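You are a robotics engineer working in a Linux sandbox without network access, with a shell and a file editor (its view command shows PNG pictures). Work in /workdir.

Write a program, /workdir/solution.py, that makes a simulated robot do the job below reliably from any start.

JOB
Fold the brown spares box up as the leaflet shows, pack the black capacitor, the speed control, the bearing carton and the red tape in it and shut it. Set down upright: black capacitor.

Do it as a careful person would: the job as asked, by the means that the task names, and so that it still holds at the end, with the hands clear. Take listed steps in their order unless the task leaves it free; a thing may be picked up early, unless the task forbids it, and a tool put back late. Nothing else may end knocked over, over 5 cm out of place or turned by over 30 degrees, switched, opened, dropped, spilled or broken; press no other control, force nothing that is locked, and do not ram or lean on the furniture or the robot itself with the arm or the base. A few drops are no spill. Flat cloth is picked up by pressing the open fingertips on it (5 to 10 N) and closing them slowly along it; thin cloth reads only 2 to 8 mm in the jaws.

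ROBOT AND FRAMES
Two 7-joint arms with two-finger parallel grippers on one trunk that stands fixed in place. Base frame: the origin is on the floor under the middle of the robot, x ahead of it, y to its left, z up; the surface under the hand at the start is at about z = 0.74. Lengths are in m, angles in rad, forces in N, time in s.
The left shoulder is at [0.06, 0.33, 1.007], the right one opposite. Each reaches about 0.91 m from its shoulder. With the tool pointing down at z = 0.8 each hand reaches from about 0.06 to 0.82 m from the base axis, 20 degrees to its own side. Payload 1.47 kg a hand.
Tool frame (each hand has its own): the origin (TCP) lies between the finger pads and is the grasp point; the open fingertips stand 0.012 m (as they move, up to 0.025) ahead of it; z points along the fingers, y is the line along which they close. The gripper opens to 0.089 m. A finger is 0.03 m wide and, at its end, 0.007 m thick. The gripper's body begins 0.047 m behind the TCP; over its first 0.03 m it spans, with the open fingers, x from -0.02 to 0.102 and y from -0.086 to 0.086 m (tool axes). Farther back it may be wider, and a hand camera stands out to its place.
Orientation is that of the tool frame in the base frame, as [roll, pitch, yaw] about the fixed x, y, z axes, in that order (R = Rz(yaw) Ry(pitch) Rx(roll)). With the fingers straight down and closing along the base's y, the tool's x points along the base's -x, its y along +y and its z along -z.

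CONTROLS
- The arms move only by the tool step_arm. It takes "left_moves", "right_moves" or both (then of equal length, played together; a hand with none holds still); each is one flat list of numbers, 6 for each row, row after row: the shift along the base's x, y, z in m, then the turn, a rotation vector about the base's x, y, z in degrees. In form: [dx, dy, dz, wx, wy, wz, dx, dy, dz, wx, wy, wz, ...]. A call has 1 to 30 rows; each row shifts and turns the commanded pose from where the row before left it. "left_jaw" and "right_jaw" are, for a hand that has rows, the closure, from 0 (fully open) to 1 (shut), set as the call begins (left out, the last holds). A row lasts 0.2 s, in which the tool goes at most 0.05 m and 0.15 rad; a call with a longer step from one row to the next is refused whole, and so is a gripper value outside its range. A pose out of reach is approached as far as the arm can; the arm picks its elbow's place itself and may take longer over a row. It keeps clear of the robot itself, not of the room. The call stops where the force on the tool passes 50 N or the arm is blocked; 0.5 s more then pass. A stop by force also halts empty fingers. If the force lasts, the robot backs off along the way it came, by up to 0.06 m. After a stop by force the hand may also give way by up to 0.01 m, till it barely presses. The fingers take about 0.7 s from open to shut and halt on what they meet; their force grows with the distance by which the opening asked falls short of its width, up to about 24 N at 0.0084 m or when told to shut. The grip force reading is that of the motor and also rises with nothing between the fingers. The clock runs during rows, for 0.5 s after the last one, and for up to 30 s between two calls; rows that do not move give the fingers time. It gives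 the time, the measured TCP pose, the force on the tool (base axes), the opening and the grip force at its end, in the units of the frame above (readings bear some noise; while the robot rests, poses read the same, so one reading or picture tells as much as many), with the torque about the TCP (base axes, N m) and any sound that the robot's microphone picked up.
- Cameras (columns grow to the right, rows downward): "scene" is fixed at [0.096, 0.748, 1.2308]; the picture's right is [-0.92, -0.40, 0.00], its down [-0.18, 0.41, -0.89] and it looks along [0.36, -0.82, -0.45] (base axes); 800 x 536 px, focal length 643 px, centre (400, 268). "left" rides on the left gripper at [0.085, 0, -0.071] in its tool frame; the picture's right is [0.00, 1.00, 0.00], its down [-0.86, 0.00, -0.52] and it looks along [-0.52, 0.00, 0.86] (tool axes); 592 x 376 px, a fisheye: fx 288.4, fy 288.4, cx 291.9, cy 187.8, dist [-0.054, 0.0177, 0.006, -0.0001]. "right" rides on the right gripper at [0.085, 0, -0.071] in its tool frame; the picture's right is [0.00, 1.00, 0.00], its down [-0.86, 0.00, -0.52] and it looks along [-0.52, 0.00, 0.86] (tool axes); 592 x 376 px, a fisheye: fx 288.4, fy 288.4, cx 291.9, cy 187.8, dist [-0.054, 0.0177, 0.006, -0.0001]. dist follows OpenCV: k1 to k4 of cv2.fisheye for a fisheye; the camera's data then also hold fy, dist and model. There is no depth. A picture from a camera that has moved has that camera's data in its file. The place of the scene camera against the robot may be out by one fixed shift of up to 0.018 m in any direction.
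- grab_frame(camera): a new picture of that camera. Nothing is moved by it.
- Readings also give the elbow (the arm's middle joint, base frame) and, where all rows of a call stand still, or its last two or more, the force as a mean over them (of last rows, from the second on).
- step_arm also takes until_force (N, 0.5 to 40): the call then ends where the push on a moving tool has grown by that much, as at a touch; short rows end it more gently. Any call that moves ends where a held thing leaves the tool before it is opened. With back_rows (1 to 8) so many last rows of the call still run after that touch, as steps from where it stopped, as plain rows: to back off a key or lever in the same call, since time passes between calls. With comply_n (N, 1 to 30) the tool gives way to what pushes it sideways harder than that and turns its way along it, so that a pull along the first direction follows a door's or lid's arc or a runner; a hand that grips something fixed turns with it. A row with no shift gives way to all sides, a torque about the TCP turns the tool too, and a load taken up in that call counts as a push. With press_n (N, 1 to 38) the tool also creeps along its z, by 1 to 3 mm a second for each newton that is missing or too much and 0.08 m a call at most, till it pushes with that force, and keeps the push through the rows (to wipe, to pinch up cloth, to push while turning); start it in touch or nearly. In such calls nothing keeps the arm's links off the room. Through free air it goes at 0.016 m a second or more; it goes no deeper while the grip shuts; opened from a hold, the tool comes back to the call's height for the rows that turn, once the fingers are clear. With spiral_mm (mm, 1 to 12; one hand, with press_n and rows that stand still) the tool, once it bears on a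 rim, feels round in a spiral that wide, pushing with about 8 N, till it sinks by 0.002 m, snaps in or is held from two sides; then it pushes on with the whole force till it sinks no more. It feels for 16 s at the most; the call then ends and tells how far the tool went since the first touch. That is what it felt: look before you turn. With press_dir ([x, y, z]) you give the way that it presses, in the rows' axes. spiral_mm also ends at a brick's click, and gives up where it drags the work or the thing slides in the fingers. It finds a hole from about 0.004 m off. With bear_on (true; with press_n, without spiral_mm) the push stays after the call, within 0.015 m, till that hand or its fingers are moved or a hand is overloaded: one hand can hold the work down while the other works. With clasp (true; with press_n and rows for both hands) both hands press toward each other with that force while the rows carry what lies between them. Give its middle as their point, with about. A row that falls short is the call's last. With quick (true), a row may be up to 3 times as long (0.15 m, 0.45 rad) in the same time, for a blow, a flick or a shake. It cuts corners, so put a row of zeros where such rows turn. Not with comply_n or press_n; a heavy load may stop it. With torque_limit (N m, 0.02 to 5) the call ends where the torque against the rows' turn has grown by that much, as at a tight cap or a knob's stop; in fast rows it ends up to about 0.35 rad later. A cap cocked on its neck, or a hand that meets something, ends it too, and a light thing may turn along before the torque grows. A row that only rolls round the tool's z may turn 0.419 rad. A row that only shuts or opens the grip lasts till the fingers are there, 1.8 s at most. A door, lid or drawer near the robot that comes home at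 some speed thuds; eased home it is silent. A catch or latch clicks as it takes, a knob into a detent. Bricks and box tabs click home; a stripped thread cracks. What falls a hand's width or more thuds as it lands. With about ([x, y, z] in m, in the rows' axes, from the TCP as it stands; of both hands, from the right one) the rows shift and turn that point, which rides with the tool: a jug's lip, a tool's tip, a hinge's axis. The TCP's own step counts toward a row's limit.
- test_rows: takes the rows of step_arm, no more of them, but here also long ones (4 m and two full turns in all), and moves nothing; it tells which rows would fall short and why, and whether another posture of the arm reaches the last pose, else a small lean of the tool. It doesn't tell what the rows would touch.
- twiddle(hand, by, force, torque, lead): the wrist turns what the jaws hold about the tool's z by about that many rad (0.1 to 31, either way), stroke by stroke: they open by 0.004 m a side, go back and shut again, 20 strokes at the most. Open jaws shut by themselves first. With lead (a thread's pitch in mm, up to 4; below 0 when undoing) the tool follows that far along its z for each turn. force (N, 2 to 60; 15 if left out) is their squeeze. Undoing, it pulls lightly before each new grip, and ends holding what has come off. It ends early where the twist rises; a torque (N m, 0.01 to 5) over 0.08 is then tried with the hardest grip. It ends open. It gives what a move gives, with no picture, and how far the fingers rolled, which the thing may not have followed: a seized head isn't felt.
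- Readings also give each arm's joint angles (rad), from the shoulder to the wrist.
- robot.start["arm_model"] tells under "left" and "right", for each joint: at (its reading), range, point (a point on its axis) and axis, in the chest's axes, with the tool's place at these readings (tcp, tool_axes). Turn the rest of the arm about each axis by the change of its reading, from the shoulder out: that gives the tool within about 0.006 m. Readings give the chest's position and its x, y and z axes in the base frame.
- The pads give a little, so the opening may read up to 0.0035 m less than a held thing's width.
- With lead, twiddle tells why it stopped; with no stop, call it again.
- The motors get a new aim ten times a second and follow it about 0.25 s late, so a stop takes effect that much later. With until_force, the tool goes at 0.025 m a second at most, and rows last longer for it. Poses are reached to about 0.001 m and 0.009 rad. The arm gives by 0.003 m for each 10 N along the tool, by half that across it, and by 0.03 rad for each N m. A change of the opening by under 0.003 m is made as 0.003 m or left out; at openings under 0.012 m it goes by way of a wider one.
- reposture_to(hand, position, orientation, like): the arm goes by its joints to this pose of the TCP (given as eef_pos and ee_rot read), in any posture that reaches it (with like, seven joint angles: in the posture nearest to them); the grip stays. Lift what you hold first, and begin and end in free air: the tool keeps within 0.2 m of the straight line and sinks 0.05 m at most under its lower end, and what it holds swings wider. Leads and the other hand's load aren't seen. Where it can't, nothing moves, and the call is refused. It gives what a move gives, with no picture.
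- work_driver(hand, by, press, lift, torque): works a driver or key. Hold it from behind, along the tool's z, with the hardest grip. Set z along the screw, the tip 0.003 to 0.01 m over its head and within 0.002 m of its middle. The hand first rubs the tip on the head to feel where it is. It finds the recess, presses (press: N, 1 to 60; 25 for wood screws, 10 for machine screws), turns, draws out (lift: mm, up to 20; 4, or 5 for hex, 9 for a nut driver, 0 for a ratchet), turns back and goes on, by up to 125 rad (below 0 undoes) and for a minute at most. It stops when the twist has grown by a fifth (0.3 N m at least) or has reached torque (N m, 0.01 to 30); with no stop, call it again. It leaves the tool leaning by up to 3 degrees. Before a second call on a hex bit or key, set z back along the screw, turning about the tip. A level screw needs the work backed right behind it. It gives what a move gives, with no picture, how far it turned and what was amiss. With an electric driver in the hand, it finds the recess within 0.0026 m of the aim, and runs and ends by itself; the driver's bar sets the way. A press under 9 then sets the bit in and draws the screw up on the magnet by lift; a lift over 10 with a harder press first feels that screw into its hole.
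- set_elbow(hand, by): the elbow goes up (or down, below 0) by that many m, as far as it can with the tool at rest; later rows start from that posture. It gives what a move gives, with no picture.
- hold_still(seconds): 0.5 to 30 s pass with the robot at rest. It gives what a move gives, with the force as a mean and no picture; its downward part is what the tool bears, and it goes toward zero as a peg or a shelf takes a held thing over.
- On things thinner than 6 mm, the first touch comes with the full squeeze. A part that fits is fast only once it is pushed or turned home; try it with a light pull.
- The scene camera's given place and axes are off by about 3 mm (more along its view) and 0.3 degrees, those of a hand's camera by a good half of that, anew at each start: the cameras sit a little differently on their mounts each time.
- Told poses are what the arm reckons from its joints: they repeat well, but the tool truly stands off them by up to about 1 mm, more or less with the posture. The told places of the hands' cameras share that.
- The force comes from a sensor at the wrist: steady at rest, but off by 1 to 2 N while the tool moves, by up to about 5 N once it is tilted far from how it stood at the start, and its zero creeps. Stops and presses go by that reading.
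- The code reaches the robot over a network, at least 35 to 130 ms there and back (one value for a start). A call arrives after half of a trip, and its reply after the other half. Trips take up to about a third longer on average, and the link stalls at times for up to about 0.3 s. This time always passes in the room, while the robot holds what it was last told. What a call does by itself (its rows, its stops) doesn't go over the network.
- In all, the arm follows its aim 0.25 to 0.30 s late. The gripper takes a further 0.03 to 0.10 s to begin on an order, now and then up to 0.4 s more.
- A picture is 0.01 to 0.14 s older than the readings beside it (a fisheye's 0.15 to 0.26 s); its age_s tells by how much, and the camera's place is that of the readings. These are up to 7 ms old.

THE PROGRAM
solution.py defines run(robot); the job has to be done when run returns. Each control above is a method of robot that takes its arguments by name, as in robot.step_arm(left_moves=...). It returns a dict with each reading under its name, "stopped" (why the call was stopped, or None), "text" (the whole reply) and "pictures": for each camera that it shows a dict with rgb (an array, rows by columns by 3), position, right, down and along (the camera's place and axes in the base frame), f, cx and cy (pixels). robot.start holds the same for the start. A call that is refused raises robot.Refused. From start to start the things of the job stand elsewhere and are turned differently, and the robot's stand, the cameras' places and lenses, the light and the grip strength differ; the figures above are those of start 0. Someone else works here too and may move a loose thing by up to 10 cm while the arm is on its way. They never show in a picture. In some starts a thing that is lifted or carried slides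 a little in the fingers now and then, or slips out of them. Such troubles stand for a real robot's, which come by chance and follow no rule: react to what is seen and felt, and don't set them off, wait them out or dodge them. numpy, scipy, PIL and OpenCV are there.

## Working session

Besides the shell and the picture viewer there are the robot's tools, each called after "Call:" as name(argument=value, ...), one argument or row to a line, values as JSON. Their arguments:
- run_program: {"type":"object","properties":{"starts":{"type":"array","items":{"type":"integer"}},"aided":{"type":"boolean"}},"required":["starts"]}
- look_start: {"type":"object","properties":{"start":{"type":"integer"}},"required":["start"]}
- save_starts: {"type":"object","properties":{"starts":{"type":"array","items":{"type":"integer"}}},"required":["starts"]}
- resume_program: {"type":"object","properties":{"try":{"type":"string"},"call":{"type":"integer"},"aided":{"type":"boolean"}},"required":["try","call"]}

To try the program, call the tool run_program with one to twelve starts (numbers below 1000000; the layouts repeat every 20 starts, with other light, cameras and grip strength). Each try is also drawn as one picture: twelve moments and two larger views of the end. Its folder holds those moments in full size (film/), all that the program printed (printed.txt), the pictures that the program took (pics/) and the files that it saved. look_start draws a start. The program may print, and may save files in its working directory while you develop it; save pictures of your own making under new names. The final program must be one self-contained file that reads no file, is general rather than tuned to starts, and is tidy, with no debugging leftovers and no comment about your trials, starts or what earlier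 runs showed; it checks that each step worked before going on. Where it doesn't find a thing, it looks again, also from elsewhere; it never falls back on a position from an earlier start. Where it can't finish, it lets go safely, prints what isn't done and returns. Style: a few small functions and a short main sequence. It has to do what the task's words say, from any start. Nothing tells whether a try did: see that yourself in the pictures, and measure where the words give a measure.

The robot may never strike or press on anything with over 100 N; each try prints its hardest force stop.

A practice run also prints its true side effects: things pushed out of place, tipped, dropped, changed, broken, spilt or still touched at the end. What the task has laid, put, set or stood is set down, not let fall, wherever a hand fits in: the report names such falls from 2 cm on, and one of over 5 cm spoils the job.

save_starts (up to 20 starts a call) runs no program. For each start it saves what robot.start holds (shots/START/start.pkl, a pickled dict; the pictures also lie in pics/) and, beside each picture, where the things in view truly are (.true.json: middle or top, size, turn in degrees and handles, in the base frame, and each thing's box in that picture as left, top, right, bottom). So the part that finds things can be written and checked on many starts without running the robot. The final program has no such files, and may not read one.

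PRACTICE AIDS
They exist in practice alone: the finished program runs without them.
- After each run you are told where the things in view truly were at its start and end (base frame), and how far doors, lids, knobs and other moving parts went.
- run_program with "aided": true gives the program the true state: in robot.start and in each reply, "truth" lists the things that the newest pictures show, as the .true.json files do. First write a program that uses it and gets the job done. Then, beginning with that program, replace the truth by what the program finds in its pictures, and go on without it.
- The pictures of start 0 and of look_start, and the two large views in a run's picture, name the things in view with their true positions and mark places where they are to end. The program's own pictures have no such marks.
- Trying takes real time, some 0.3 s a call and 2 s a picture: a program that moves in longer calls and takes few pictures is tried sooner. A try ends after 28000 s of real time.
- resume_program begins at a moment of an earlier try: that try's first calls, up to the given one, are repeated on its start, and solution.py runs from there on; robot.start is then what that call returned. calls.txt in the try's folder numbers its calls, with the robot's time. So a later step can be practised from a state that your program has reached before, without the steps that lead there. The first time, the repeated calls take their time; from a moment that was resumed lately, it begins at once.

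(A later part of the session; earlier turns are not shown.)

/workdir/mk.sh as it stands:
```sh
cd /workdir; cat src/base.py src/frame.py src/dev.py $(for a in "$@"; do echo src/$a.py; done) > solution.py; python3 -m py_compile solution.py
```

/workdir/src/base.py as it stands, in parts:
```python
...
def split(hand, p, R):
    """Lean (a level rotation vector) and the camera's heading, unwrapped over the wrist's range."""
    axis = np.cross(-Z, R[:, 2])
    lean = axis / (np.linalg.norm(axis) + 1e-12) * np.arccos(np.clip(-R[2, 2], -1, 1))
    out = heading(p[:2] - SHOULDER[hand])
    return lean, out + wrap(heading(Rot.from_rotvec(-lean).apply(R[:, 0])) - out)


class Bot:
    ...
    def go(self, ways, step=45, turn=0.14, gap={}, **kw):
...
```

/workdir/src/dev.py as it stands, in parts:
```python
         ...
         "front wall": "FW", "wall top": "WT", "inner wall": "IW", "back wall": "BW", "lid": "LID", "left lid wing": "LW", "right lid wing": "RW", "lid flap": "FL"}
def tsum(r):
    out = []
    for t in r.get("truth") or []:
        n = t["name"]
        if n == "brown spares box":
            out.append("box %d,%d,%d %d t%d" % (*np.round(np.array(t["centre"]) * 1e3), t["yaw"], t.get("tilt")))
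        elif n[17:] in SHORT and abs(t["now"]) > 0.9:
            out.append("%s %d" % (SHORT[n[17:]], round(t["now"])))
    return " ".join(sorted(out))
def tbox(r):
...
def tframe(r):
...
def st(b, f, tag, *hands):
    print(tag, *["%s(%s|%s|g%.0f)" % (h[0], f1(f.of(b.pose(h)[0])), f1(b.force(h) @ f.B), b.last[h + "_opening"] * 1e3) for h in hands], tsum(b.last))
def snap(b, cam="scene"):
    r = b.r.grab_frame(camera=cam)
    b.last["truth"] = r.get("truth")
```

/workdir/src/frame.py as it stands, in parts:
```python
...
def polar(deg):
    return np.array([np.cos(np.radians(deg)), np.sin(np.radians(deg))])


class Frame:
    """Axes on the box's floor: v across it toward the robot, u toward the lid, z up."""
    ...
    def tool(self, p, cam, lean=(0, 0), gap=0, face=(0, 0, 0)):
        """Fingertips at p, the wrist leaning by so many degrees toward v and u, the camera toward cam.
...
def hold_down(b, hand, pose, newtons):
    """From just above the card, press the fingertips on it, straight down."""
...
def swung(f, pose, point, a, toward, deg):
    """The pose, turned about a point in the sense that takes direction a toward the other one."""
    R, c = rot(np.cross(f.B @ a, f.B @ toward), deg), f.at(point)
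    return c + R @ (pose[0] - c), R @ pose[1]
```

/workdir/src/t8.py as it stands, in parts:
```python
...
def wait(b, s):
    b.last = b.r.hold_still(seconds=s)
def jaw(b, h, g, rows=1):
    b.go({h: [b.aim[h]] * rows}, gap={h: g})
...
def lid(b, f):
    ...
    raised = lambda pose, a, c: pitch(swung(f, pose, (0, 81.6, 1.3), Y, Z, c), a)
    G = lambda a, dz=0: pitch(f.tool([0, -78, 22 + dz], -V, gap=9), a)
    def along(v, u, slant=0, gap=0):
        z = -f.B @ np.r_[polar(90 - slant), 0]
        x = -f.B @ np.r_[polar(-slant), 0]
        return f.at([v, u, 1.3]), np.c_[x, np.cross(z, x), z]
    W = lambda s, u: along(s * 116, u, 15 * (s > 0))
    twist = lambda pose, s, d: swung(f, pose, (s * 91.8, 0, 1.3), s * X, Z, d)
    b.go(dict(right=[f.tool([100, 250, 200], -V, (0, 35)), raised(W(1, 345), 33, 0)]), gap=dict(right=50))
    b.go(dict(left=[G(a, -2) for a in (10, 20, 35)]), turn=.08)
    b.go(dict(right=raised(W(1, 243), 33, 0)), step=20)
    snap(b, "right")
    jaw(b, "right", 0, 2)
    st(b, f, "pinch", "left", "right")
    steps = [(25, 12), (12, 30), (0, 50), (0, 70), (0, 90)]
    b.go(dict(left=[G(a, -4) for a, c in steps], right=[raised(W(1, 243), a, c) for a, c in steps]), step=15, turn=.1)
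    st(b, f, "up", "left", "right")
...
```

Call:
resume_program(
  try="027_start3",
  call=74,
  aided=true,
)

```text
start 3: the program ran to its end; ended at 258 s after 39 calls; force stops 0; side effects: spares box lid is still touched; picture: runs/030_start3/film.png
truly, at the start (base frame, m): brown spares box middle [0.589, 0.152, 0.741], turned 166.0 degrees; black capacitor middle [0.624, -0.295, 0.768], turned -155.0 degrees; brown spares box inside top [0.588, 0.15, 0.743], turned 166.0 degrees; speed control middle [0.58, -0.422, 0.77], turned -166.0 degrees; bearing carton middle [0.659, -0.394, 0.764], turned -152.0 degrees; red tape middle [0.546, -0.326, 0.761], turned -160.0 degrees; brown spares box right back ear middle [0.446, 0.079, 0.741], turned to 0.0 degrees (shut 90.0, open 0.0); brown spares box right side middle [0.472, 0.182, 0.741], turned to 0.0 degrees (shut 90.0, open 0.0); brown spares box back wall middle [0.563, 0.049, 0.741], turned to -0.0 degrees (shut 90.0, open 0.0); brown spares box right lid wing middle [0.43, -0.024, 0.741], turned to 0.0 degrees (shut 90.0, open 0.0); brown spares box right front ear middle [0.498, 0.286, 0.741], turned to -0.0 degrees (shut 90.0, open 0.0); brown spares box lid middle [0.538, -0.048, 0.741], turned to 0.0 degrees (shut 90.0, open 0.0); brown spares box front wall middle [0.615, 0.254, 0.741], turned to -0.0 degrees (shut 90.0, open 0.0); brown spares box wall top middle [0.622, 0.281, 0.741], turned to -0.0 degrees (shut 90.0, open 0.0); brown spares box left back ear middle [0.68, 0.02, 0.741], turned to 0.0 degrees (shut 90.0, open 0.0); brown spares box left side middle [0.706, 0.122, 0.741], turned to 0.0 degrees (shut 90.0, open 0.0)
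truly, at the end (base frame, m): brown spares box middle [0.471, 0.157, 0.756], turned 179.0 degrees; black capacitor middle [0.624, -0.295, 0.768], turned -155.0 degrees; brown spares box inside top [0.471, 0.155, 0.757], turned 179.0 degrees; speed control middle [0.58, -0.422, 0.77], turned -166.0 degrees; bearing carton middle [0.659, -0.394, 0.764], turned -152.0 degrees; red tape middle [0.546, -0.326, 0.761], turned -160.0 degrees; brown spares box lid middle [0.468, -0.048, 0.741], turned to 0.1 degrees (shut 90.0, open 0.0); brown spares box lid flap middle [0.466, -0.144, 0.742], turned to 0.2 degrees (shut 90.0, open 0.0); brown spares box back wall middle [0.469, 0.052, 0.741], turned to 10.0 degrees (shut 90.0, open 0.0); brown spares box right lid wing middle [0.36, -0.05, 0.751], turned to 32.3 degrees (shut 90.0, open 0.0); brown spares box left lid wing middle [0.578, -0.053, 0.742], turned to 1.2 degrees (shut 90.0, open 0.0); brown spares box left back ear middle [0.54, 0.075, 0.766], turned to 92.8 degrees (shut 90.0, open 0.0); brown spares box right back ear middle [0.4, 0.078, 0.766], turned to 92.2 degrees (shut 90.0, open 0.0); brown spares box left side middle [0.568, 0.151, 0.779], turned to 88.8 degrees (shut 90.0, open 0.0); brown spares box right side middle [0.374, 0.154, 0.779], turned to 88.9 degrees (shut 90.0, open 0.0); spares board middle [0.603, -0.361, 0.746], turned -160.0 degrees
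truly, parts that move: brown spares box right back ear turns from 90 (shut) to 0 (open) degrees: 0 at the start, 0 to 92.5 on the way, 92.2 at the end; brown spares box right side turns from 90 (shut) to 0 (open) degrees: 0 at the start, 0 to 91.2 on the way, 88.9 at the end; brown spares box back wall turns from 90 (shut) to 0 (open) degrees: -0 at the start, -0 to 84.2 on the way, 10 at the end; brown spares box right lid wing turns from 90 (shut) to 0 (open) degrees: 0 at the start, -0.3 to 69.4 on the way, 32.3 at the end; brown spares box right front ear turns from 90 (shut) to 0 (open) degrees: -0 at the start, -0 to 90.5 on the way, 89.6 at the end; brown spares box lid turns from 90 (shut) to 0 (open) degrees: 0 at the start, -3.4 to 6.8 on the way, 0.1 at the end; brown spares box front wall turns from 90 (shut) to 0 (open) degrees: -0 at the start, -0 to 89.9 on the way, 89.5 at the end; brown spares box wall top turns from 90 (shut) to 0 (open) degrees: -0 at the start, -0 to 97.3 on the way, 81.5 at the end
gle 27.7 l(0.4,-84.2,9.6|-1.2,4.9,-9.4|g12) BW 1 FW 90 IW 106 LBE 93 LFE 90 LID -1 LS 88 RBE 92 RFE 90 RS 88 WT 73 box 471,165,745 179 t2
wiggle 28.1 l(0.4,-84.4,9.8|-1.3,5.7,-9.0|g12) BW 1 FW 90 IW 104 LBE 93 LFE 90 LID -1 LS 89 RBE 92 RFE 90 RS 89 WT 74 box 471,166,745 179 t3
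wiggle 28.3 l(0.3,-84.4,10.0|-1.5,4.7,-9.6|g12) BW 1 FW 90 IW 103 LBE 93 LFE 90 LID -1 LS 89 RBE 92 RFE 90 RS 89 WT 76 box 471,166,745 179 t2
open 0.1 l(-0.3,-78.3,69.5|0.1,-0.1,-0.4|g30) BW 1 FW 90 IW 102 LBE 93 LFE 90 LID -1 LS 89 RBE 92 RFE 90 RS 89 WT 77 box 472,167,741 179 t0
  ! heard: click, click
press 22.1 l(-0.8,-74.2,43.4|2.4,-0.8,6.8|g0) BW 1 FW 90 IW 98 LBE 93 LFE 90 LID -1 LS 89 RBE 92 RFE 90 RS 89 WT 81 box 472,167,741 179 t0
off 21.6 l(-0.7,-79.0,64.7|-0.4,0.3,-0.4|g0) BW 1 FW 90 IW 98 LBE 93 LFE 90 LID -1 LS 89 RBE 92 RFE 90 RS 89 WT 81 box 472,167,741 179 t0
hold 27.4 l(0.4,-80.9,21.7|-0.4,-4.1,-0.1|g10) BW 1 FW 90 IW 99 LBE 93 LFE 90 LID -1 LS 89 RBE 92 RFE 90 RS 89 WT 81 box 472,161,742 179 t0
['stopped', 'text', 'clock', 'chest position', 'chest axes', 'truth', 'pictures']
pinch l(0.4,-90.8,19.6|0.1,0.8,0.5|g10) r(116.4,189.2,178.0|1.3,-2.0,2.4|g3) FW 90 IW 99 LBE 93 LFE 90 LS 89 RBE 92 RS 89 WT 81 box 471,173,787 179 t34
up l(-0.9,-79.4,21.4|0.4,-2.7,6.0|g10) r(115.5,82.4,162.8|1.0,2.4,4.4|g3) BW 84 FW 90 IW 99 LFE 90 LID 7 LS 89 RBE 92 RS 89 WT 81 box 472,159,741 179 t0
twist l(-1.1,-78.7,21.1|-2.1,-1.9,5.4|g10) r(99.7,186.4,125.6|1.7,-0.8,1.4|g3) FW 90 IW 99 LBE 93 LFE 90 LID 1 LS 89 RBE 92 RS 89 RW 69 WT 81 box 473,159,742 179 t0
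far l(-0.0,-77.7,20.6|-1.6,0.1,5.1|g10) r(-115.9,201.9,108.0|1.2,-0.9,1.6|g50) BW 29 FW 90 IW 99 LBE 93 LFE 90 LS 89 LW 1 RBE 92 RS 89 RW 32 WT 81 box 472,157,741 179 t0
twist l(0.5,-77.9,20.3|-0.3,-0.6,3.5|g10) r(-99.8,186.2,125.7|1.6,-1.1,1.4|g0) BW 28 FW 90 IW 99 LBE 93 LFE 90 LS 89 LW 1 RBE 92 RS 89 RW 32 WT 81 box 471,158,742 179 t0
flap l(0.6,-77.9,19.8|2.3,-0.7,4.7|g10) r(1.0,242.6,146.0|1.5,-0.8,1.6|g0) BW 28 FW 90 IW 99 LBE 93 LFE 90 LS 89 LW 1 RBE 92 RS 89 RW 32 WT 82 box 471,158,742 179 t0
flat l(0.3,-77.9,19.6|0.3,0.1,1.4|g10) r(1.0,286.9,15.5|1.4,-0.2,0.6|g0) BW 6 FW 90 IW 99 LBE 93 LFE 90 LID -3 LS 89 LW 1 RBE 92 RS 89 RW 32 WT 82 box 471,158,742 179 t0
let go r(1.1,286.7,16.1|1.2,-0.3,0.7|g0) BW 9 FW 90 IW 98 LBE 93 LFE 90 LID -3 LS 89 LW 1 RBE 92 RS 89 RW 32 WT 82 box 471,158,746 179 t3
 hold 1 [-0.2 -0.4 21.1]
held l(-0.2,204.9,10.1|0.4,0.3,20.6|g0) BW 10 LBE 93 LS 89 LW 1 RBE 92 RS 89 RW 32 box 471,157,756 179 t10
```

```bash
cd /workdir && head -4 runs/030_start3/printed.txt | cut -c1-170; tr '\n' ';' < runs/030_start3/calls.txt | sed 's/ s step_arm//g' | cut -c700-900
python3 - <<'E'
s=open('/workdir/src/t8.py').read()
a=s.index('    b.go(dict(right=[f.tool([100, 250, 200]')
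s=s[:a]+'''    b.go(dict(right=[f.tool([0, 250, 200], -V, (0, 35)), raised(W(-1, 345), 33, 0)]), gap=dict(right=60))
    b.go(dict(left=[G(a, -4) for a in (10, 20, 35)]), turn=.08)
    for s in (-1, 1):
        b.go(dict(right=[raised(W(s, 345), 33, 0), raised(W(s, 243), 33, 0)]), step=[45, 25])
        jaw(b, "right", 0, 1)
        b.go(dict(right=[raised(twist(W(s, 243), s, d), 33, 0) for d in (20, 45, 68)]), step=15)
        st(b, f, "twist", "right")
        b.go(dict(right=[raised(twist(W(s, 245), s, 45), 33, 0), raised(twist(W(s, 290), s, 25), 33, 0), raised(W(s, 345), 33, 0)]), gap=dict(right=60))
    FL = lambda u, d, a, c: raised(swung(f, along(0, u), (0, 282.6, 1.3), Y, Z, d), a, c)
    b.go(dict(right=[FL(345, 0, 33, 0), FL(299, 0, 33, 0)]), step=[45, 20])
    jaw(b, "right", 0, 1)
    st(b, f, "flap", "right")
    steps = [(25, 12), (12, 30), (0, 50), (0, 70), (0, 90)]
    b.go(dict(left=[G(a, -4) for a, c in steps], right=[FL(299, 0, a, c) for a, c in steps]), step=25, turn=.12)
    b.go(dict(right=[FL(299, 90 - c, 0, c) for c in (75, 60, 45, 30, 15, 0)]), step=25)
    st(b, f, "flat", "left", "right")
    H = lambda z: f.tool([0, 188, z], U, (0, -35))
    b.go(dict(left=[G(0, -3), G(0, 90)]), step=[.5, 25], gap=dict(left=50))
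    b.go(dict(left=[f.tool([0, 100, 140], U, (0, -35)), H(50), H(20)]), gap=dict(left=0))
    hold_down(b, "left", H(11), 22)
    st(b, f, "held", "left", "right")
def flaps(b, f):
    b.go(dict(right=[b.aim["right"], f.tool([0, 283, 60], -V)]), step=20, gap=dict(right=60))
    path = [(52, 55), (52, 4)] + [(40 * polar(a)[0] - 5, 40 * polar(a)[1] - 13) for a in (27, 45, 65, 90)] + [(-16, 26), (-25, 18), (-29, 8), (-30, 0)]
    K = lambda d, z: f.tool([0, 282.6 + d + 15, z], U)
    b.go(dict(right=K(35, 55)), gap=dict(right=0))
    b.go(dict(right=[K(35, 15)] + [K(*p) for p in path[3:]]), step=8)
    wait(b, 12)
    st(b, f, "flap", "right")
    b.go(dict(right=[K(-22, 30), K(-5, 55)]), step=15)
    for s in (1, -1):
        K = lambda d, z: f.tool([s * (91.8 + d + 6), 218, z + 4], U, (s * 8 * (d > 0), 15))
        b.go(dict(right=[K(*p) for p in path]), step=[45, 25] + [8] * 8)
        wait(b, 1)
        st(b, f, "wing", "right")
        b.go(dict(right=[K(-22, 30), K(-5, 55)]), step=15)
    b.go(dict(left=[f.tool([0, 185, 30], U, (0, -35)), f.tool([0, 100, 140], U, (0, -35)), f.tool([0, -78, 100], -V)], right=[K(-5, 60), K(0, 130), f.tool([0, 330, 120], -V, (0, 45))]), step=[8, 40, 45])
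    st(b, f, "free")
    snap(b)
def close(b):
    f = tframe(b.last)
    G = lambda a, dz=0: swung(f, f.tool([0, -78, 22 + dz], -V, gap=9), (0, -82.6, 0), Y, Z, a)
    K = lambda u, z, lean: f.tool([0, u, z], -V, (0, lean), face=(0, -6, 0))
    b.go(dict(left=[G(0, 60), G(0)], right=K(320, 70, 45)), step=25, gap=dict(left=50))
    jaw(b, "left", 0)
    b.go(dict(left=[G(8, -3), G(15, -3)]))
    b.go(dict(right=K(255, 70, 45)), step=20)
    b.go(dict(left=[G(10, -3), G(0, -4)], right=[K(*(polar(a) * 186 + (83, 1)), 45) for a in (30, 45, 60, 75, 90)]), step=25)
    b.go(dict(right=K(*(polar(105) * 138 + (83, 50)), 35)), step=25)
    wait(b, 4)
    st(b, f, "up", "right")
    b.go(dict(left=[G(0, -3), G(0, 45)]), step=[.5, 25], gap=dict(left=30))
    b.go(dict(left=[f.tool([0, -110, 65], -V, (0, -35)), f.tool([0, -95, 20], -V, (0, -35)), f.tool([0, -89, 15], -V, (0, -35))]), gap=dict(left=0))
    for a in (130, 150, 160, 168, 175, 180, 184):
        b.go(dict(right=[K(*(polar(x) * 138 + (81.6, 50.6 + 3)), 15) for x in (a - 4, a)]), step=10)
        st(b, f, a, "right")
    snap(b)
    b.go(dict(right=K(-40, 150, 15), left=f.tool([0, -130, 100], -V, (0, -35))), step=15)
    st(b, f, "off")
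    wait(b, 10)
    b.go(dict(left=f.tool([150, -130, 250], -V)))
    snap(b)
    st(b, f, "end")
def run(robot):
    b = Bot(robot)
    f = Frame(472, 158, -91)
    lid(b, f)
    flaps(b, f)
    close(b)
'''
open('/workdir/src/t8.py','w').write(s)
E
python3 - <<'E'
s=open('/workdir/src/dev.py').read()
s=s.replace('''    return " ".join(sorted(out))''','''    new = [o for o in sorted(out) if SEEN.get(o.split()[0]) != o]
    SEEN.update({o.split()[0]: o for o in out})
    return " ".join(new)''').replace("def tsum","SEEN = {}\ndef tsum").replace(' and abs(t["now"]) > 0.9','')
open('/workdir/src/dev.py','w').write(s)
E
sh mk.sh t8
```

```text
  ! stopped in row 3 (left hand): the held thing left the tool; the commanded pose is now the measured one
half 1.7 l(-0.6,-72.6,7.0|-0.1,2.8,2.4|g26) BW 1 FW 89 IW 61 LBE 93 LFE 90 LID -1 LS 90 RBE 92 RFE 90 RS 91 WT 97 box 472,160,741 179 t0
sq 27.8 l(0.6,-82.2,9.0|-1.6,3.0,-6.7|g12) FW 90 IW 109 LBE 93 LFE 90 LID -1 LS 88 RBE 92 RFE 90 RS 88 WT 69 box 471,163,744 179 t2
wiggle 27.6 l(0.7,-84.1,9.5|-1.4,5.8,-9.9|g12) BW 1 FW 90 IW 108 LBE 93 LFE 90 LID -1 LS 88 RBE 92 RFE 90 RS 88 WT 71 box 471,165,745 179 t2
ab_frame;73 178.0;74 179.2;75 180.7;76 181.5;77 183.5;78 186.1;79 189.1;80 192.1;81 195.1;82 197.3;83 199.9;84 201.1;85 203.1;86 204.7;87 205.8;88 209.0;89 211.6;90 213.5;91 213.6 s grab_frame;92 214.9
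```

Call:
resume_program(
  try="030_start3",
  call=87,
  aided=true,
)

```text
start 3: the program ran to its end; ended at 340 s after 51 calls; force stops 0; side effects: none; picture: runs/031_start3/film.png
truly, at the start (base frame, m): brown spares box middle [0.589, 0.152, 0.741], turned 166.0 degrees; black capacitor middle [0.624, -0.295, 0.768], turned -155.0 degrees; brown spares box inside top [0.588, 0.15, 0.743], turned 166.0 degrees; speed control middle [0.58, -0.422, 0.77], turned -166.0 degrees; bearing carton middle [0.659, -0.394, 0.764], turned -152.0 degrees; red tape middle [0.546, -0.326, 0.761], turned -160.0 degrees; brown spares box right back ear middle [0.446, 0.079, 0.741], turned to 0.0 degrees (shut 90.0, open 0.0); brown spares box right side middle [0.472, 0.182, 0.741], turned to 0.0 degrees (shut 90.0, open 0.0); brown spares box back wall middle [0.563, 0.049, 0.741], turned to -0.0 degrees (shut 90.0, open 0.0); brown spares box right lid wing middle [0.43, -0.024, 0.741], turned to 0.0 degrees (shut 90.0, open 0.0); brown spares box right front ear middle [0.498, 0.286, 0.741], turned to -0.0 degrees (shut 90.0, open 0.0); brown spares box lid middle [0.538, -0.048, 0.741], turned to 0.0 degrees (shut 90.0, open 0.0); brown spares box front wall middle [0.615, 0.254, 0.741], turned to -0.0 degrees (shut 90.0, open 0.0); brown spares box wall top middle [0.622, 0.281, 0.741], turned to -0.0 degrees (shut 90.0, open 0.0); brown spares box left back ear middle [0.68, 0.02, 0.741], turned to 0.0 degrees (shut 90.0, open 0.0); brown spares box left side middle [0.706, 0.122, 0.741], turned to 0.0 degrees (shut 90.0, open 0.0)
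truly, at the end (base frame, m): brown spares box middle [0.478, 0.295, 0.741], turned 180.0 degrees; black capacitor middle [0.624, -0.295, 0.768], turned -155.0 degrees; brown spares box inside top [0.478, 0.294, 0.743], turned 180.0 degrees; speed control middle [0.58, -0.422, 0.77], turned -166.0 degrees; bearing carton middle [0.659, -0.394, 0.764], turned -152.0 degrees; red tape middle [0.546, -0.326, 0.761], turned -160.0 degrees; brown spares box lid middle [0.477, 0.119, 0.822], turned to -0.0 degrees (shut 90.0, open 0.0); brown spares box lid flap middle [0.477, 0.076, 0.883], turned to 103.3 degrees (shut 90.0, open 0.0); brown spares box right lid wing middle [0.387, 0.128, 0.838], turned to 94.7 degrees (shut 90.0, open 0.0); brown spares box left lid wing middle [0.568, 0.128, 0.838], turned to 94.6 degrees (shut 90.0, open 0.0); brown spares box back wall middle [0.477, 0.195, 0.757], turned to 40.3 degrees (shut 90.0, open 0.0); brown spares box right back ear middle [0.408, 0.218, 0.766], turned to 92.0 degrees (shut 90.0, open 0.0); brown spares box left back ear middle [0.547, 0.218, 0.766], turned to 92.4 degrees (shut 90.0, open 0.0); brown spares box right side middle [0.381, 0.296, 0.766], turned to 88.9 degrees (shut 90.0, open 0.0); brown spares box left side middle [0.575, 0.295, 0.766], turned to 88.9 degrees (shut 90.0, open 0.0); brown spares box wall top middle [0.478, 0.374, 0.79], turned to 81.8 degrees (shut 90.0, open 0.0)
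truly, parts that move: brown spares box right back ear turns from 90 (shut) to 0 (open) degrees: 0 at the start, 0 to 92.5 on the way, 92 at the end; brown spares box right side turns from 90 (shut) to 0 (open) degrees: 0 at the start, 0 to 91.2 on the way, 88.9 at the end; brown spares box back wall turns from 90 (shut) to 0 (open) degrees: -0 at the start, -0 to 74 on the way, 40.3 at the end; brown spares box right lid wing turns from 90 (shut) to 0 (open) degrees: 0 at the start, -0.3 to 172 on the way, 94.7 at the end; brown spares box right front ear turns from 90 (shut) to 0 (open) degrees: -0 at the start, -0 to 90.5 on the way, 89.6 at the end; brown spares box lid turns from 90 (shut) to 0 (open) degrees: 0 at the start, -2.3 to 13 on the way, -0 at the end; brown spares box front wall turns from 90 (shut) to 0 (open) degrees: -0 at the start, -0 to 90 on the way, 89.5 at the end; brown spares box wall top turns from 90 (shut) to 0 (open) degrees: -0 at the start, -0 to 97.3 on the way, 81.8 at the end
twist r(-101.4,177.2,197.4|1.1,-2.1,1.8|g3) FL 0 FW 90 IW 99 LBE 93 LFE 90 LID 0 LS 89 LW 68 RFE 90 RS 89 WT 81 box 473,171,787 179 t34
twist r(100.0,177.3,197.8|1.2,-2.2,2.0|g3) RW 68
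flap r(-0.0,236.4,209.2|1.6,-1.3,1.9|g3) FL 1 LID -2 LW 31 RW 31 box 473,172,787 179 t35
flat l(-1.7,-79.2,21.3|-1.9,-0.4,3.0|g10) r(-1.6,281.6,18.1|0.8,-0.2,1.2|g3) FL 89 LID -1 box 474,159,741 179 t0
 hold 0 [-1.  -0.7 17.9]
held l(0.4,187.5,10.5|1.1,0.2,17.4|g0) r(-1.3,282.5,17.7|-1.4,0.6,-2.0|g3) BW 5 FL 90 IW 98 LID 0 RBE 92 box 475,158,748 179 t5
flap r(-1.9,265.4,6.2|2.1,3.1,11.3|g0) FL 172 WT 82
wing r(68.0,217.2,8.7|6.7,2.0,12.6|g0) FL 103 RW 172
wing r(-69.6,217.9,9.8|1.9,1.6,8.5|g0) LW 172 RW 95
free LID -1 box 475,159,741 179 t0
up r(-2.2,51.9,180.4|1.2,0.0,1.9|g0) LID 13 LW 95 box 477,159,742 179 t0
130 r(-1.6,-2.1,158.3|0.6,-0.1,0.7|g0) BW 40 IW 97 LBE 92 LID 0 box 478,295,741 180 t0
150 r(-1.7,-32.3,121.4|1.1,-0.5,0.8|g0) 
160 r(-1.7,-43.1,100.4|0.9,-0.1,0.9|g0) 
168 r(-1.5,-47.7,81.5|1.0,-0.2,1.0|g0) 
175 r(-2.2,-50.4,64.7|0.8,-0.3,1.0|g0) 
180 r(-1.7,-51.5,52.5|1.2,-0.3,0.8|g0) 
184 r(-1.4,-51.0,43.3|0.9,-0.2,0.8|g0) 
off 
end
```

View /workdir/runs/031_start3/film.png

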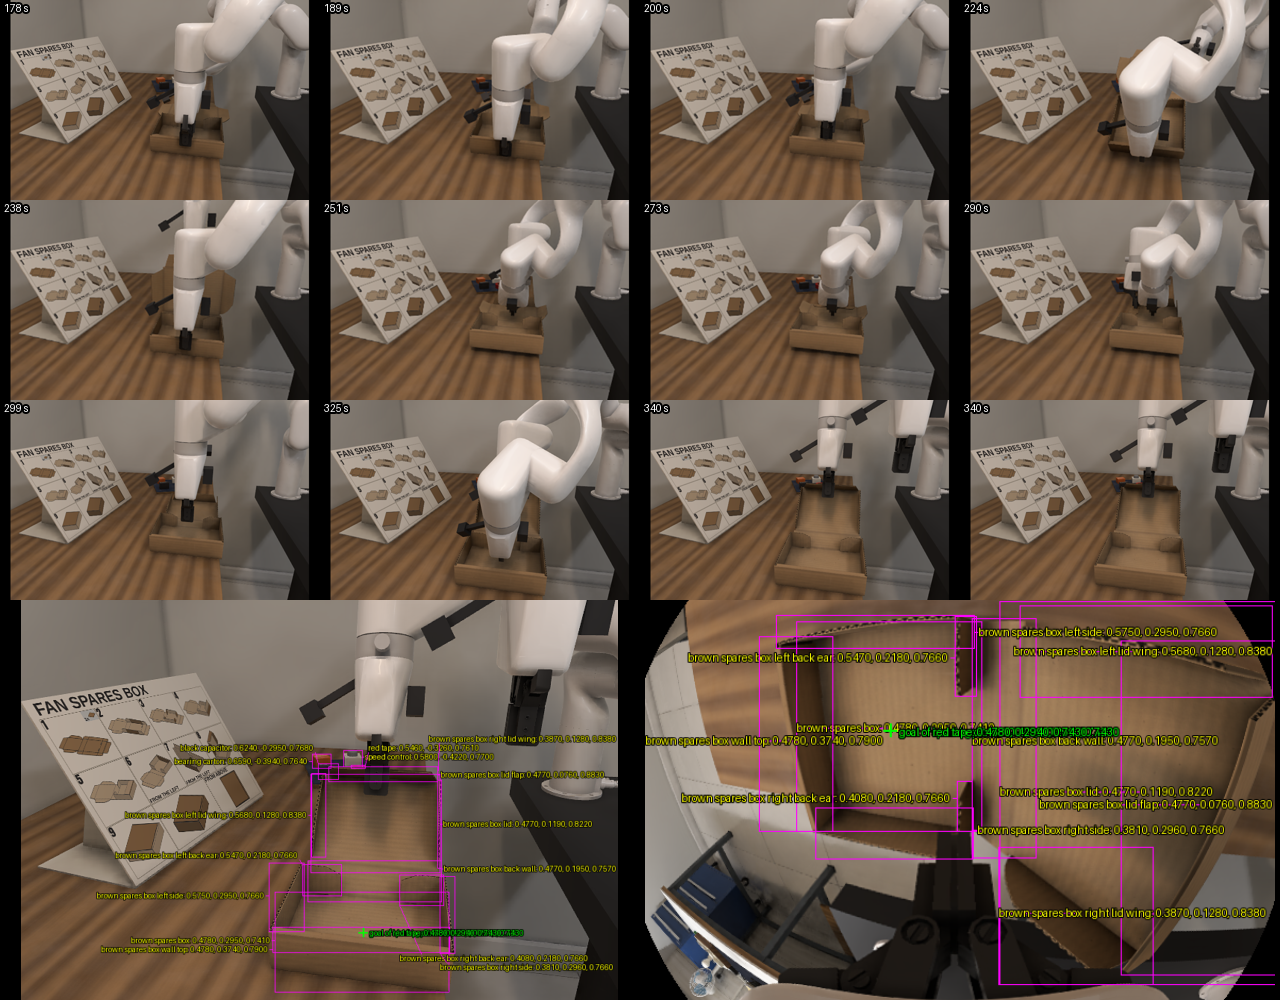

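```bash
cd /workdir && tr '\n' ';' < runs/031_start3/calls.txt | sed 's/ s step_arm//g' | cut -c1150-
```

```text
;116 298.6;117 298.6 s grab_frame;118 300.4;119 301.6;120 302.6;121 304.0;122 306.6;123 307.8;124 312.3 s hold_still;125 314.3;126 316.5;127 318.3;128 319.9;129 321.1;130 322.1;131 323.1;132 324.1;133 325.2;134 325.2 s grab_frame;135 327.5;136 338.0 s hold_still;137 339.6;138 339.6 s grab_frame;
```

```bash
cd /workdir && cat > src/t9.py <<'E'
V, U = np.array([1., 0]), np.array([0., 1])
def wait(b, s):
    b.last = b.r.hold_still(seconds=s)
def run(robot):
    b = Bot(robot)
    f = Frame(477, 159, -91)
    G = lambda dz=0: f.tool([0, -78, 22 + dz], -V, gap=9)
    K = lambda u, z, lean: f.tool([0, u, z], -V, (0, lean), face=(0, -6, 0))
    b.go(dict(right=[K(*(polar(a) * 186 + (83, 1)), 45) for a in (90, 70, 50, 38)]), step=25)
    b.go(dict(left=[G(-2), G(45)]), step=[.5, 25], gap=dict(left=30))
    S = lambda u, z: f.tool([0, u, z], U, (0, -30), gap=89)
    b.go(dict(left=[S(-125, 75), S(-110, 25), S(-97, 20)]), gap=dict(left=89))
    snap(b, "right")
    st(b, f, "stop", "left")
    b.go(dict(right=[K(*(polar(a) * 186 + (83, 1)), 45) for a in (45, 60, 75, 90)]), step=25)
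    for a in (110, 130, 150, 160, 168, 175, 180, 184):
        b.go(dict(right=[K(*(polar(x) * 138 + (81.6, 50.6 + 3)), 15) for x in (a - 4, a)]), step=10)
        st(b, f, a, "right")
    snap(b, "left")
    wait(b, 12)
    b.go(dict(right=K(-40, 190, 15), left=S(-140, 100)), step=10)
    st(b, f, "off")
    wait(b, 5)
    b.go(dict(left=f.tool([150, -130, 250], -V)))
    snap(b)
    st(b, f, "end")
E
sh mk.sh t9
```

```text
(no output)
```

Call:
resume_program(
  try="031_start3",
  call=124,
  aided=true,
)

```text
start 3: the program crashed; ended at 333 s after 13 calls; force stops 1, the hardest at 53 N; side effects: spares box lid is still touched; picture: runs/032_start3/film.png
truly, at the start (base frame, m): brown spares box middle [0.589, 0.152, 0.741], turned 166.0 degrees; black capacitor middle [0.624, -0.295, 0.768], turned -155.0 degrees; brown spares box inside top [0.588, 0.15, 0.743], turned 166.0 degrees; speed control middle [0.58, -0.422, 0.77], turned -166.0 degrees; bearing carton middle [0.659, -0.394, 0.764], turned -152.0 degrees; red tape middle [0.546, -0.326, 0.761], turned -160.0 degrees; brown spares box right back ear middle [0.446, 0.079, 0.741], turned to 0.0 degrees (shut 90.0, open 0.0); brown spares box right side middle [0.472, 0.182, 0.741], turned to 0.0 degrees (shut 90.0, open 0.0); brown spares box back wall middle [0.563, 0.049, 0.741], turned to -0.0 degrees (shut 90.0, open 0.0); brown spares box right lid wing middle [0.43, -0.024, 0.741], turned to 0.0 degrees (shut 90.0, open 0.0); brown spares box right front ear middle [0.498, 0.286, 0.741], turned to -0.0 degrees (shut 90.0, open 0.0); brown spares box lid middle [0.538, -0.048, 0.741], turned to 0.0 degrees (shut 90.0, open 0.0); brown spares box front wall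 middle [0.615, 0.254, 0.741], turned to -0.0 degrees (shut 90.0, open 0.0); brown spares box wall top middle [0.622, 0.281, 0.741], turned to -0.0 degrees (shut 90.0, open 0.0); brown spares box left back ear middle [0.68, 0.02, 0.741], turned to 0.0 degrees (shut 90.0, open 0.0); brown spares box left side middle [0.706, 0.122, 0.741], turned to 0.0 degrees (shut 90.0, open 0.0)
truly, at the end (base frame, m): brown spares box middle [0.483, 0.168, 0.741], turned 178.0 degrees; brown spares box inside top [0.483, 0.166, 0.743], turned 178.0 degrees; brown spares box front wall middle [0.485, 0.25, 0.766], turned to 89.5 degrees (shut 90.0, open 0.0); brown spares box inner wall middle [0.485, 0.243, 0.767], turned to 97.1 degrees (shut 90.0, open 0.0); brown spares box wall top middle [0.485, 0.246, 0.79], turned to 82.0 degrees (shut 90.0, open 0.0); brown spares box lid flap middle [0.485, 0.235, 0.807], turned to 103.2 degrees (shut 90.0, open 0.0); brown spares box lid middle [0.482, 0.161, 0.808], turned to 75.3 degrees (shut 90.0, open 0.0); brown spares box left front ear middle [0.553, 0.244, 0.766], turned to 89.6 degrees (shut 90.0, open 0.0); brown spares box left lid wing middle [0.573, 0.166, 0.791], turned to 94.6 degrees (shut 90.0, open 0.0); brown spares box right lid wing middle [0.392, 0.171, 0.791], turned to 94.7 degrees (shut 90.0, open 0.0); brown spares box left side middle [0.58, 0.165, 0.766], turned to 88.9 degrees (shut 90.0, open 0.0); brown spares box right side middle [0.386, 0.171, 0.766], turned to 88.9 degrees (shut 90.0, open 0.0); brown spares box back wall middle [0.48, 0.087, 0.766], turned to 90.6 degrees (shut 90.0, open 0.0); brown spares box left back ear middle [0.55, 0.089, 0.766], turned to 92.6 degrees (shut 90.0, open 0.0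); brown spares box right back ear middle [0.41, 0.093, 0.766], turned to 92.1 degrees (shut 90.0, open 0.0); box leaflet middle [0.877, 0.027, 0.873], turned -99.0 degrees
truly, parts that move: brown spares box right back ear turns from 90 (shut) to 0 (open) degrees: 0 at the start, 0 to 92.2 on the way, 92.1 at the end; brown spares box right side turns from 90 (shut) to 0 (open) degrees: 0 at the start, 0 to 88.9 on the way, 88.9 at the end; brown spares box back wall turns from 90 (shut) to 0 (open) degrees: -0 at the start, -0 to 90.6 on the way, 90.6 at the end; brown spares box right lid wing turns from 90 (shut) to 0 (open) degrees: 0 at the start, -0.3 to 172 on the way, 94.7 at the end; brown spares box right front ear turns from 90 (shut) to 0 (open) degrees: -0 at the start, -0 to -0 on the way, -0 at the end; brown spares box lid turns from 90 (shut) to 0 (open) degrees: 0 at the start, -2.3 to 75.3 on the way, 75.3 at the end; brown spares box front wall turns from 90 (shut) to 0 (open) degrees: -0 at the start, -0 to 90 on the way, 89.5 at the end; brown spares box wall top turns from 90 (shut) to 0 (open) degrees: -0 at the start, -0 to 82 on the way, 82 at the end
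stop l(1.5,-90.8,5.5|-0.1,-0.0,-0.4|g89) BW 41 FL 103 FW 90 IW 97 LFE 90 LID 0 LS 89 LW 95 RS 89 RW 95 WT 82 box 477,159,741 179 t0
110 r(0.8,39.4,182.1|1.1,0.8,2.1|g0) BW 91 LID 16 box 477,159,748 179 t4
130 r(1.1,-2.0,158.1|0.9,0.5,1.9|g0) LID 36 box 477,158,748 179 t5
150 r(0.3,-31.4,121.3|0.7,0.5,2.1|g0) FL 111 LID 57 box 478,161,742 179 t1
160 r(0.4,-42.5,100.2|1.6,1.2,3.2|g0) FL 103 LID 67 box 478,160,741 179 t0
168 r(-2.4,-48.4,92.0|3.8,8.1,14.6|g0) LID 71 box 480,163,741 179 t0
175 r(-5.5,-51.3,84.1|5.2,14.5,26.6|g0) LID 74 box 481,165,741 178 t0
180 r(-7.5,-53.9,83.0|8.2,19.8,38.6|g0) LID 75 box 482,167,741 178 t0
  ! stopped in row 2 (right hand): the force on the tool passed its limit at 53 N (the readings are from after the stop) (hand on the other arm); the commanded pose is now th
Traceback (most recent call last):
  File "solution.py", line 220, in run
    b.go(dict(right=[K(*(polar(x) * 138 + (81.6, 50.6 + 3)), 15) for x in (a - 4, a)]), step=10)
    ~~~~^^^^^^^^^^^^^^^^^^^^^^^^^^^^^^^^^^^^^^^^^^^^^^^^^^^^^^^^^^^^^^^^^^^^^^^^^^^^^^^^^^^^^^^^
  File "solution.py", line 96, in go
    if "until_force" not in kw: raise RuntimeError("stopped")
                                ^^^^^^^^^^^^^^^^^^^^^^^^^^^^^
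RuntimeError: stopped
```

```bash
cd /workdir && sed -i 's/S = lambda u, z: f.tool(\[0, u, z\], U, (0, -30), gap=89)/S = lambda u, z: f.tool([0, u, z], -U, (0, -20), gap=89)/; s/50.6 + 3)), 15)/50.6 + 3)), 22)/' src/t9.py && sh mk.sh t9
```

```text
(no output)
```

Call:
resume_program(
  try="031_start3",
  call=124,
  aided=true,
)

```text
start 3: the program ran to its end; ended at 358 s after 19 calls; force stops 0; side effects: none; picture: runs/033_start3/film.png
truly, at the start (base frame, m): brown spares box middle [0.589, 0.152, 0.741], turned 166.0 degrees; black capacitor middle [0.624, -0.295, 0.768], turned -155.0 degrees; brown spares box inside top [0.588, 0.15, 0.743], turned 166.0 degrees; speed control middle [0.58, -0.422, 0.77], turned -166.0 degrees; bearing carton middle [0.659, -0.394, 0.764], turned -152.0 degrees; red tape middle [0.546, -0.326, 0.761], turned -160.0 degrees; brown spares box right back ear middle [0.446, 0.079, 0.741], turned to 0.0 degrees (shut 90.0, open 0.0); brown spares box right side middle [0.472, 0.182, 0.741], turned to 0.0 degrees (shut 90.0, open 0.0); brown spares box back wall middle [0.563, 0.049, 0.741], turned to -0.0 degrees (shut 90.0, open 0.0); brown spares box right lid wing middle [0.43, -0.024, 0.741], turned to 0.0 degrees (shut 90.0, open 0.0); brown spares box right front ear middle [0.498, 0.286, 0.741], turned to -0.0 degrees (shut 90.0, open 0.0); brown spares box lid middle [0.538, -0.048, 0.741], turned to 0.0 degrees (shut 90.0, open 0.0); brown spares box front wall middle [0.615, 0.254, 0.741], turned to -0.0 degrees (shut 90.0, open 0.0); brown spares box wall top middle [0.622, 0.281, 0.741], turned to -0.0 degrees (shut 90.0, open 0.0); brown spares box left back ear middle [0.68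, 0.02, 0.741], turned to 0.0 degrees (shut 90.0, open 0.0); brown spares box left side middle [0.706, 0.122, 0.741], turned to 0.0 degrees (shut 90.0, open 0.0)
truly, at the end (base frame, m): brown spares box middle [0.476, 0.158, 0.741], turned 179.0 degrees; black capacitor middle [0.624, -0.295, 0.768], turned -155.0 degrees; brown spares box inside top [0.476, 0.156, 0.743], turned 179.0 degrees; speed control middle [0.58, -0.422, 0.77], turned -166.0 degrees; bearing carton middle [0.659, -0.394, 0.764], turned -152.0 degrees; brown spares box lid flap middle [0.475, 0.105, 0.916], turned to 103.1 degrees (shut 90.0, open 0.0); brown spares box lid middle [0.475, 0.067, 0.852], turned to 55.4 degrees (shut 90.0, open 0.0); brown spares box wall top middle [0.477, 0.236, 0.79], turned to 81.9 degrees (shut 90.0, open 0.0); brown spares box left lid wing middle [0.566, 0.084, 0.85], turned to 94.6 degrees (shut 90.0, open 0.0); brown spares box right lid wing middle [0.385, 0.087, 0.85], turned to 94.6 degrees (shut 90.0, open 0.0); brown spares box inner wall middle [0.477, 0.232, 0.767], turned to 97.1 degrees (shut 90.0, open 0.0); brown spares box front wall middle [0.478, 0.239, 0.766], turned to 89.5 degrees (shut 90.0, open 0.0); brown spares box left side middle [0.573, 0.156, 0.766], turned to 89.6 degrees (shut 90.0, open 0.0); brown spares box right side middle [0.38, 0.159, 0.766], turned to 89.6 degrees (shut 90.0, open 0.0); brown spares box left back ear middle [0.545, 0.078, 0.766], turned to 88.8 degrees (shut 90.0, open 0.0); brown spares box right back ear middle [0.405, 0.08, 0.766], turned to 88.7 degrees (shut 90.0, open 0.0)
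truly, parts that move: brown spares box right back ear turns from 90 (shut) to 0 (open) degrees: 0 at the start, 0 to 92.1 on the way, 88.7 at the end; brown spares box right side turns from 90 (shut) to 0 (open) degrees: 0 at the start, 0 to 89.6 on the way, 89.6 at the end; brown spares box back wall turns from 90 (shut) to 0 (open) degrees: -0 at the start, -0 to 90.6 on the way, 50.8 at the end; brown spares box right lid wing turns from 90 (shut) to 0 (open) degrees: 0 at the start, 0 to 94.7 on the way, 94.6 at the end; brown spares box right front ear turns from 90 (shut) to 0 (open) degrees: -0 at the start, -0 to -0 on the way, -0 at the end; brown spares box lid turns from 90 (shut) to 0 (open) degrees: 0 at the start, 0 to 92.4 on the way, 55.4 at the end; brown spares box front wall turns from 90 (shut) to 0 (open) degrees: -0 at the start, -0 to 90 on the way, 89.5 at the end; brown spares box wall top turns from 90 (shut) to 0 (open) degrees: -0 at the start, -0 to 82 on the way, 81.9 at the end
stop l(1.5,-92.2,4.6|0.2,0.1,-0.1|g89) BW 41 FL 103 FW 90 IW 97 LBE 93 LFE 90 LID 0 LS 89 LW 95 RBE 92 RS 89 RW 95 WT 82 box 476,158,741 179 t0
110 r(0.3,39.5,180.8|0.8,0.3,2.1|g0) BW 91 LID 16 box 476,158,747 179 t4
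130 r(0.9,-2.6,156.9|1.1,0.4,2.1|g0) LID 37 box 476,157,747 179 t4
150 r(1.2,-32.6,120.9|1.3,0.4,1.5|g0) LID 58 box 476,157,748 179 t5
160 r(0.7,-43.2,99.3|0.9,-0.1,1.6|g0) LID 68 box 476,158,741 179 t0
168 r(0.7,-48.2,80.1|1.5,-0.4,2.0|g0) LID 77
175 r(0.9,-50.9,63.5|1.3,-0.1,1.9|g0) LID 84
180 r(1.0,-51.3,51.7|1.0,-0.7,2.4|g0) LBE 92 LID 90
184 r(0.6,-51.6,44.6|2.3,1.0,6.5|g0) FL 104 LID 92 LS 90 RS 90
off BW 51 FL 103 LBE 89 LID 55 RBE 89
end
```

```bash
cd /workdir
tr '\n' ';' < runs/031_start3/calls.txt | sed 's/ s step_arm//g' | cut -c900-1160
python3 - <<'E'
s=open('/workdir/src/t8.py').read()
s=s.replace('''    b.go(dict(right=[K(35, 15)] + [K(*p) for p in path[3:]]), step=8)
    wait(b, 12)''','''    b.go(dict(right=[K(35, 15)] + [K(*p) for p in path[3:8]]), step=8)
    wait(b, 3)''')
a=s.index('    b.go(dict(left=[G(0, -3), G(0, 45)]), step=[.5, 25], gap=dict(left=30))')
s=s[:a]+'''    b.go(dict(right=[K(*(polar(a) * 186 + (83, 1)), 45) for a in (90, 70, 50, 38)]), step=25)
    b.go(dict(left=[G(0, -2), G(0, 45)]), step=[.5, 25], gap=dict(left=30))
    f = tframe(b.last)
    S = lambda z: f.tool([0, -88, z], -U)
    b.go(dict(left=[S(70), S(60)]), gap=dict(left=0))
    hold_down(b, "left", S(52), 12)
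    b.go(dict(right=[K(*(polar(a) * 186 + (83, 1)), 45) for a in (45, 60, 75, 90)]), step=25)
    for a in (110, 130, 145, 155, 165, 175, 180, 184):
        b.go(dict(right=[K(*(polar(x) * 120 + (81.6, 50.6 + 3)), 35) for x in (a - 4, a)]), step=10)
        st(b, f, a, "left", "right")
    snap(b, "right")
    wait(b, 12)
    b.go(dict(right=K(-20, 190, 35)), step=10)
    st(b, f, "off")
    b.go(dict(left=[S(80), f.tool([150, -130, 250], -U)]), step=[8, 45])
    for i in range(3):
        wait(b, 5)
        st(b, f, "end")
    snap(b)
def run(robot):
    b = Bot(robot)
    f = Frame(475, 158, -91)
    flaps(b, f)
    close(b)
'''
open('/workdir/src/t9.py','w').write(s)
E
sh mk.sh t9
```

```text
 224.2;95 225.6;96 228.6;97 231.4;98 233.4;99 234.6;100 237.9;101 242.2;102 244.8;103 249.3;104 251.2;105 252.9;106 255.9;107 260.6;108 273.1 s hold_still;109 274.9;110 280.5;111 282.0 s hold_still;112 283.8;113 289.8;114 291.4 s hold_still;115 293.1;116 298.6;
```

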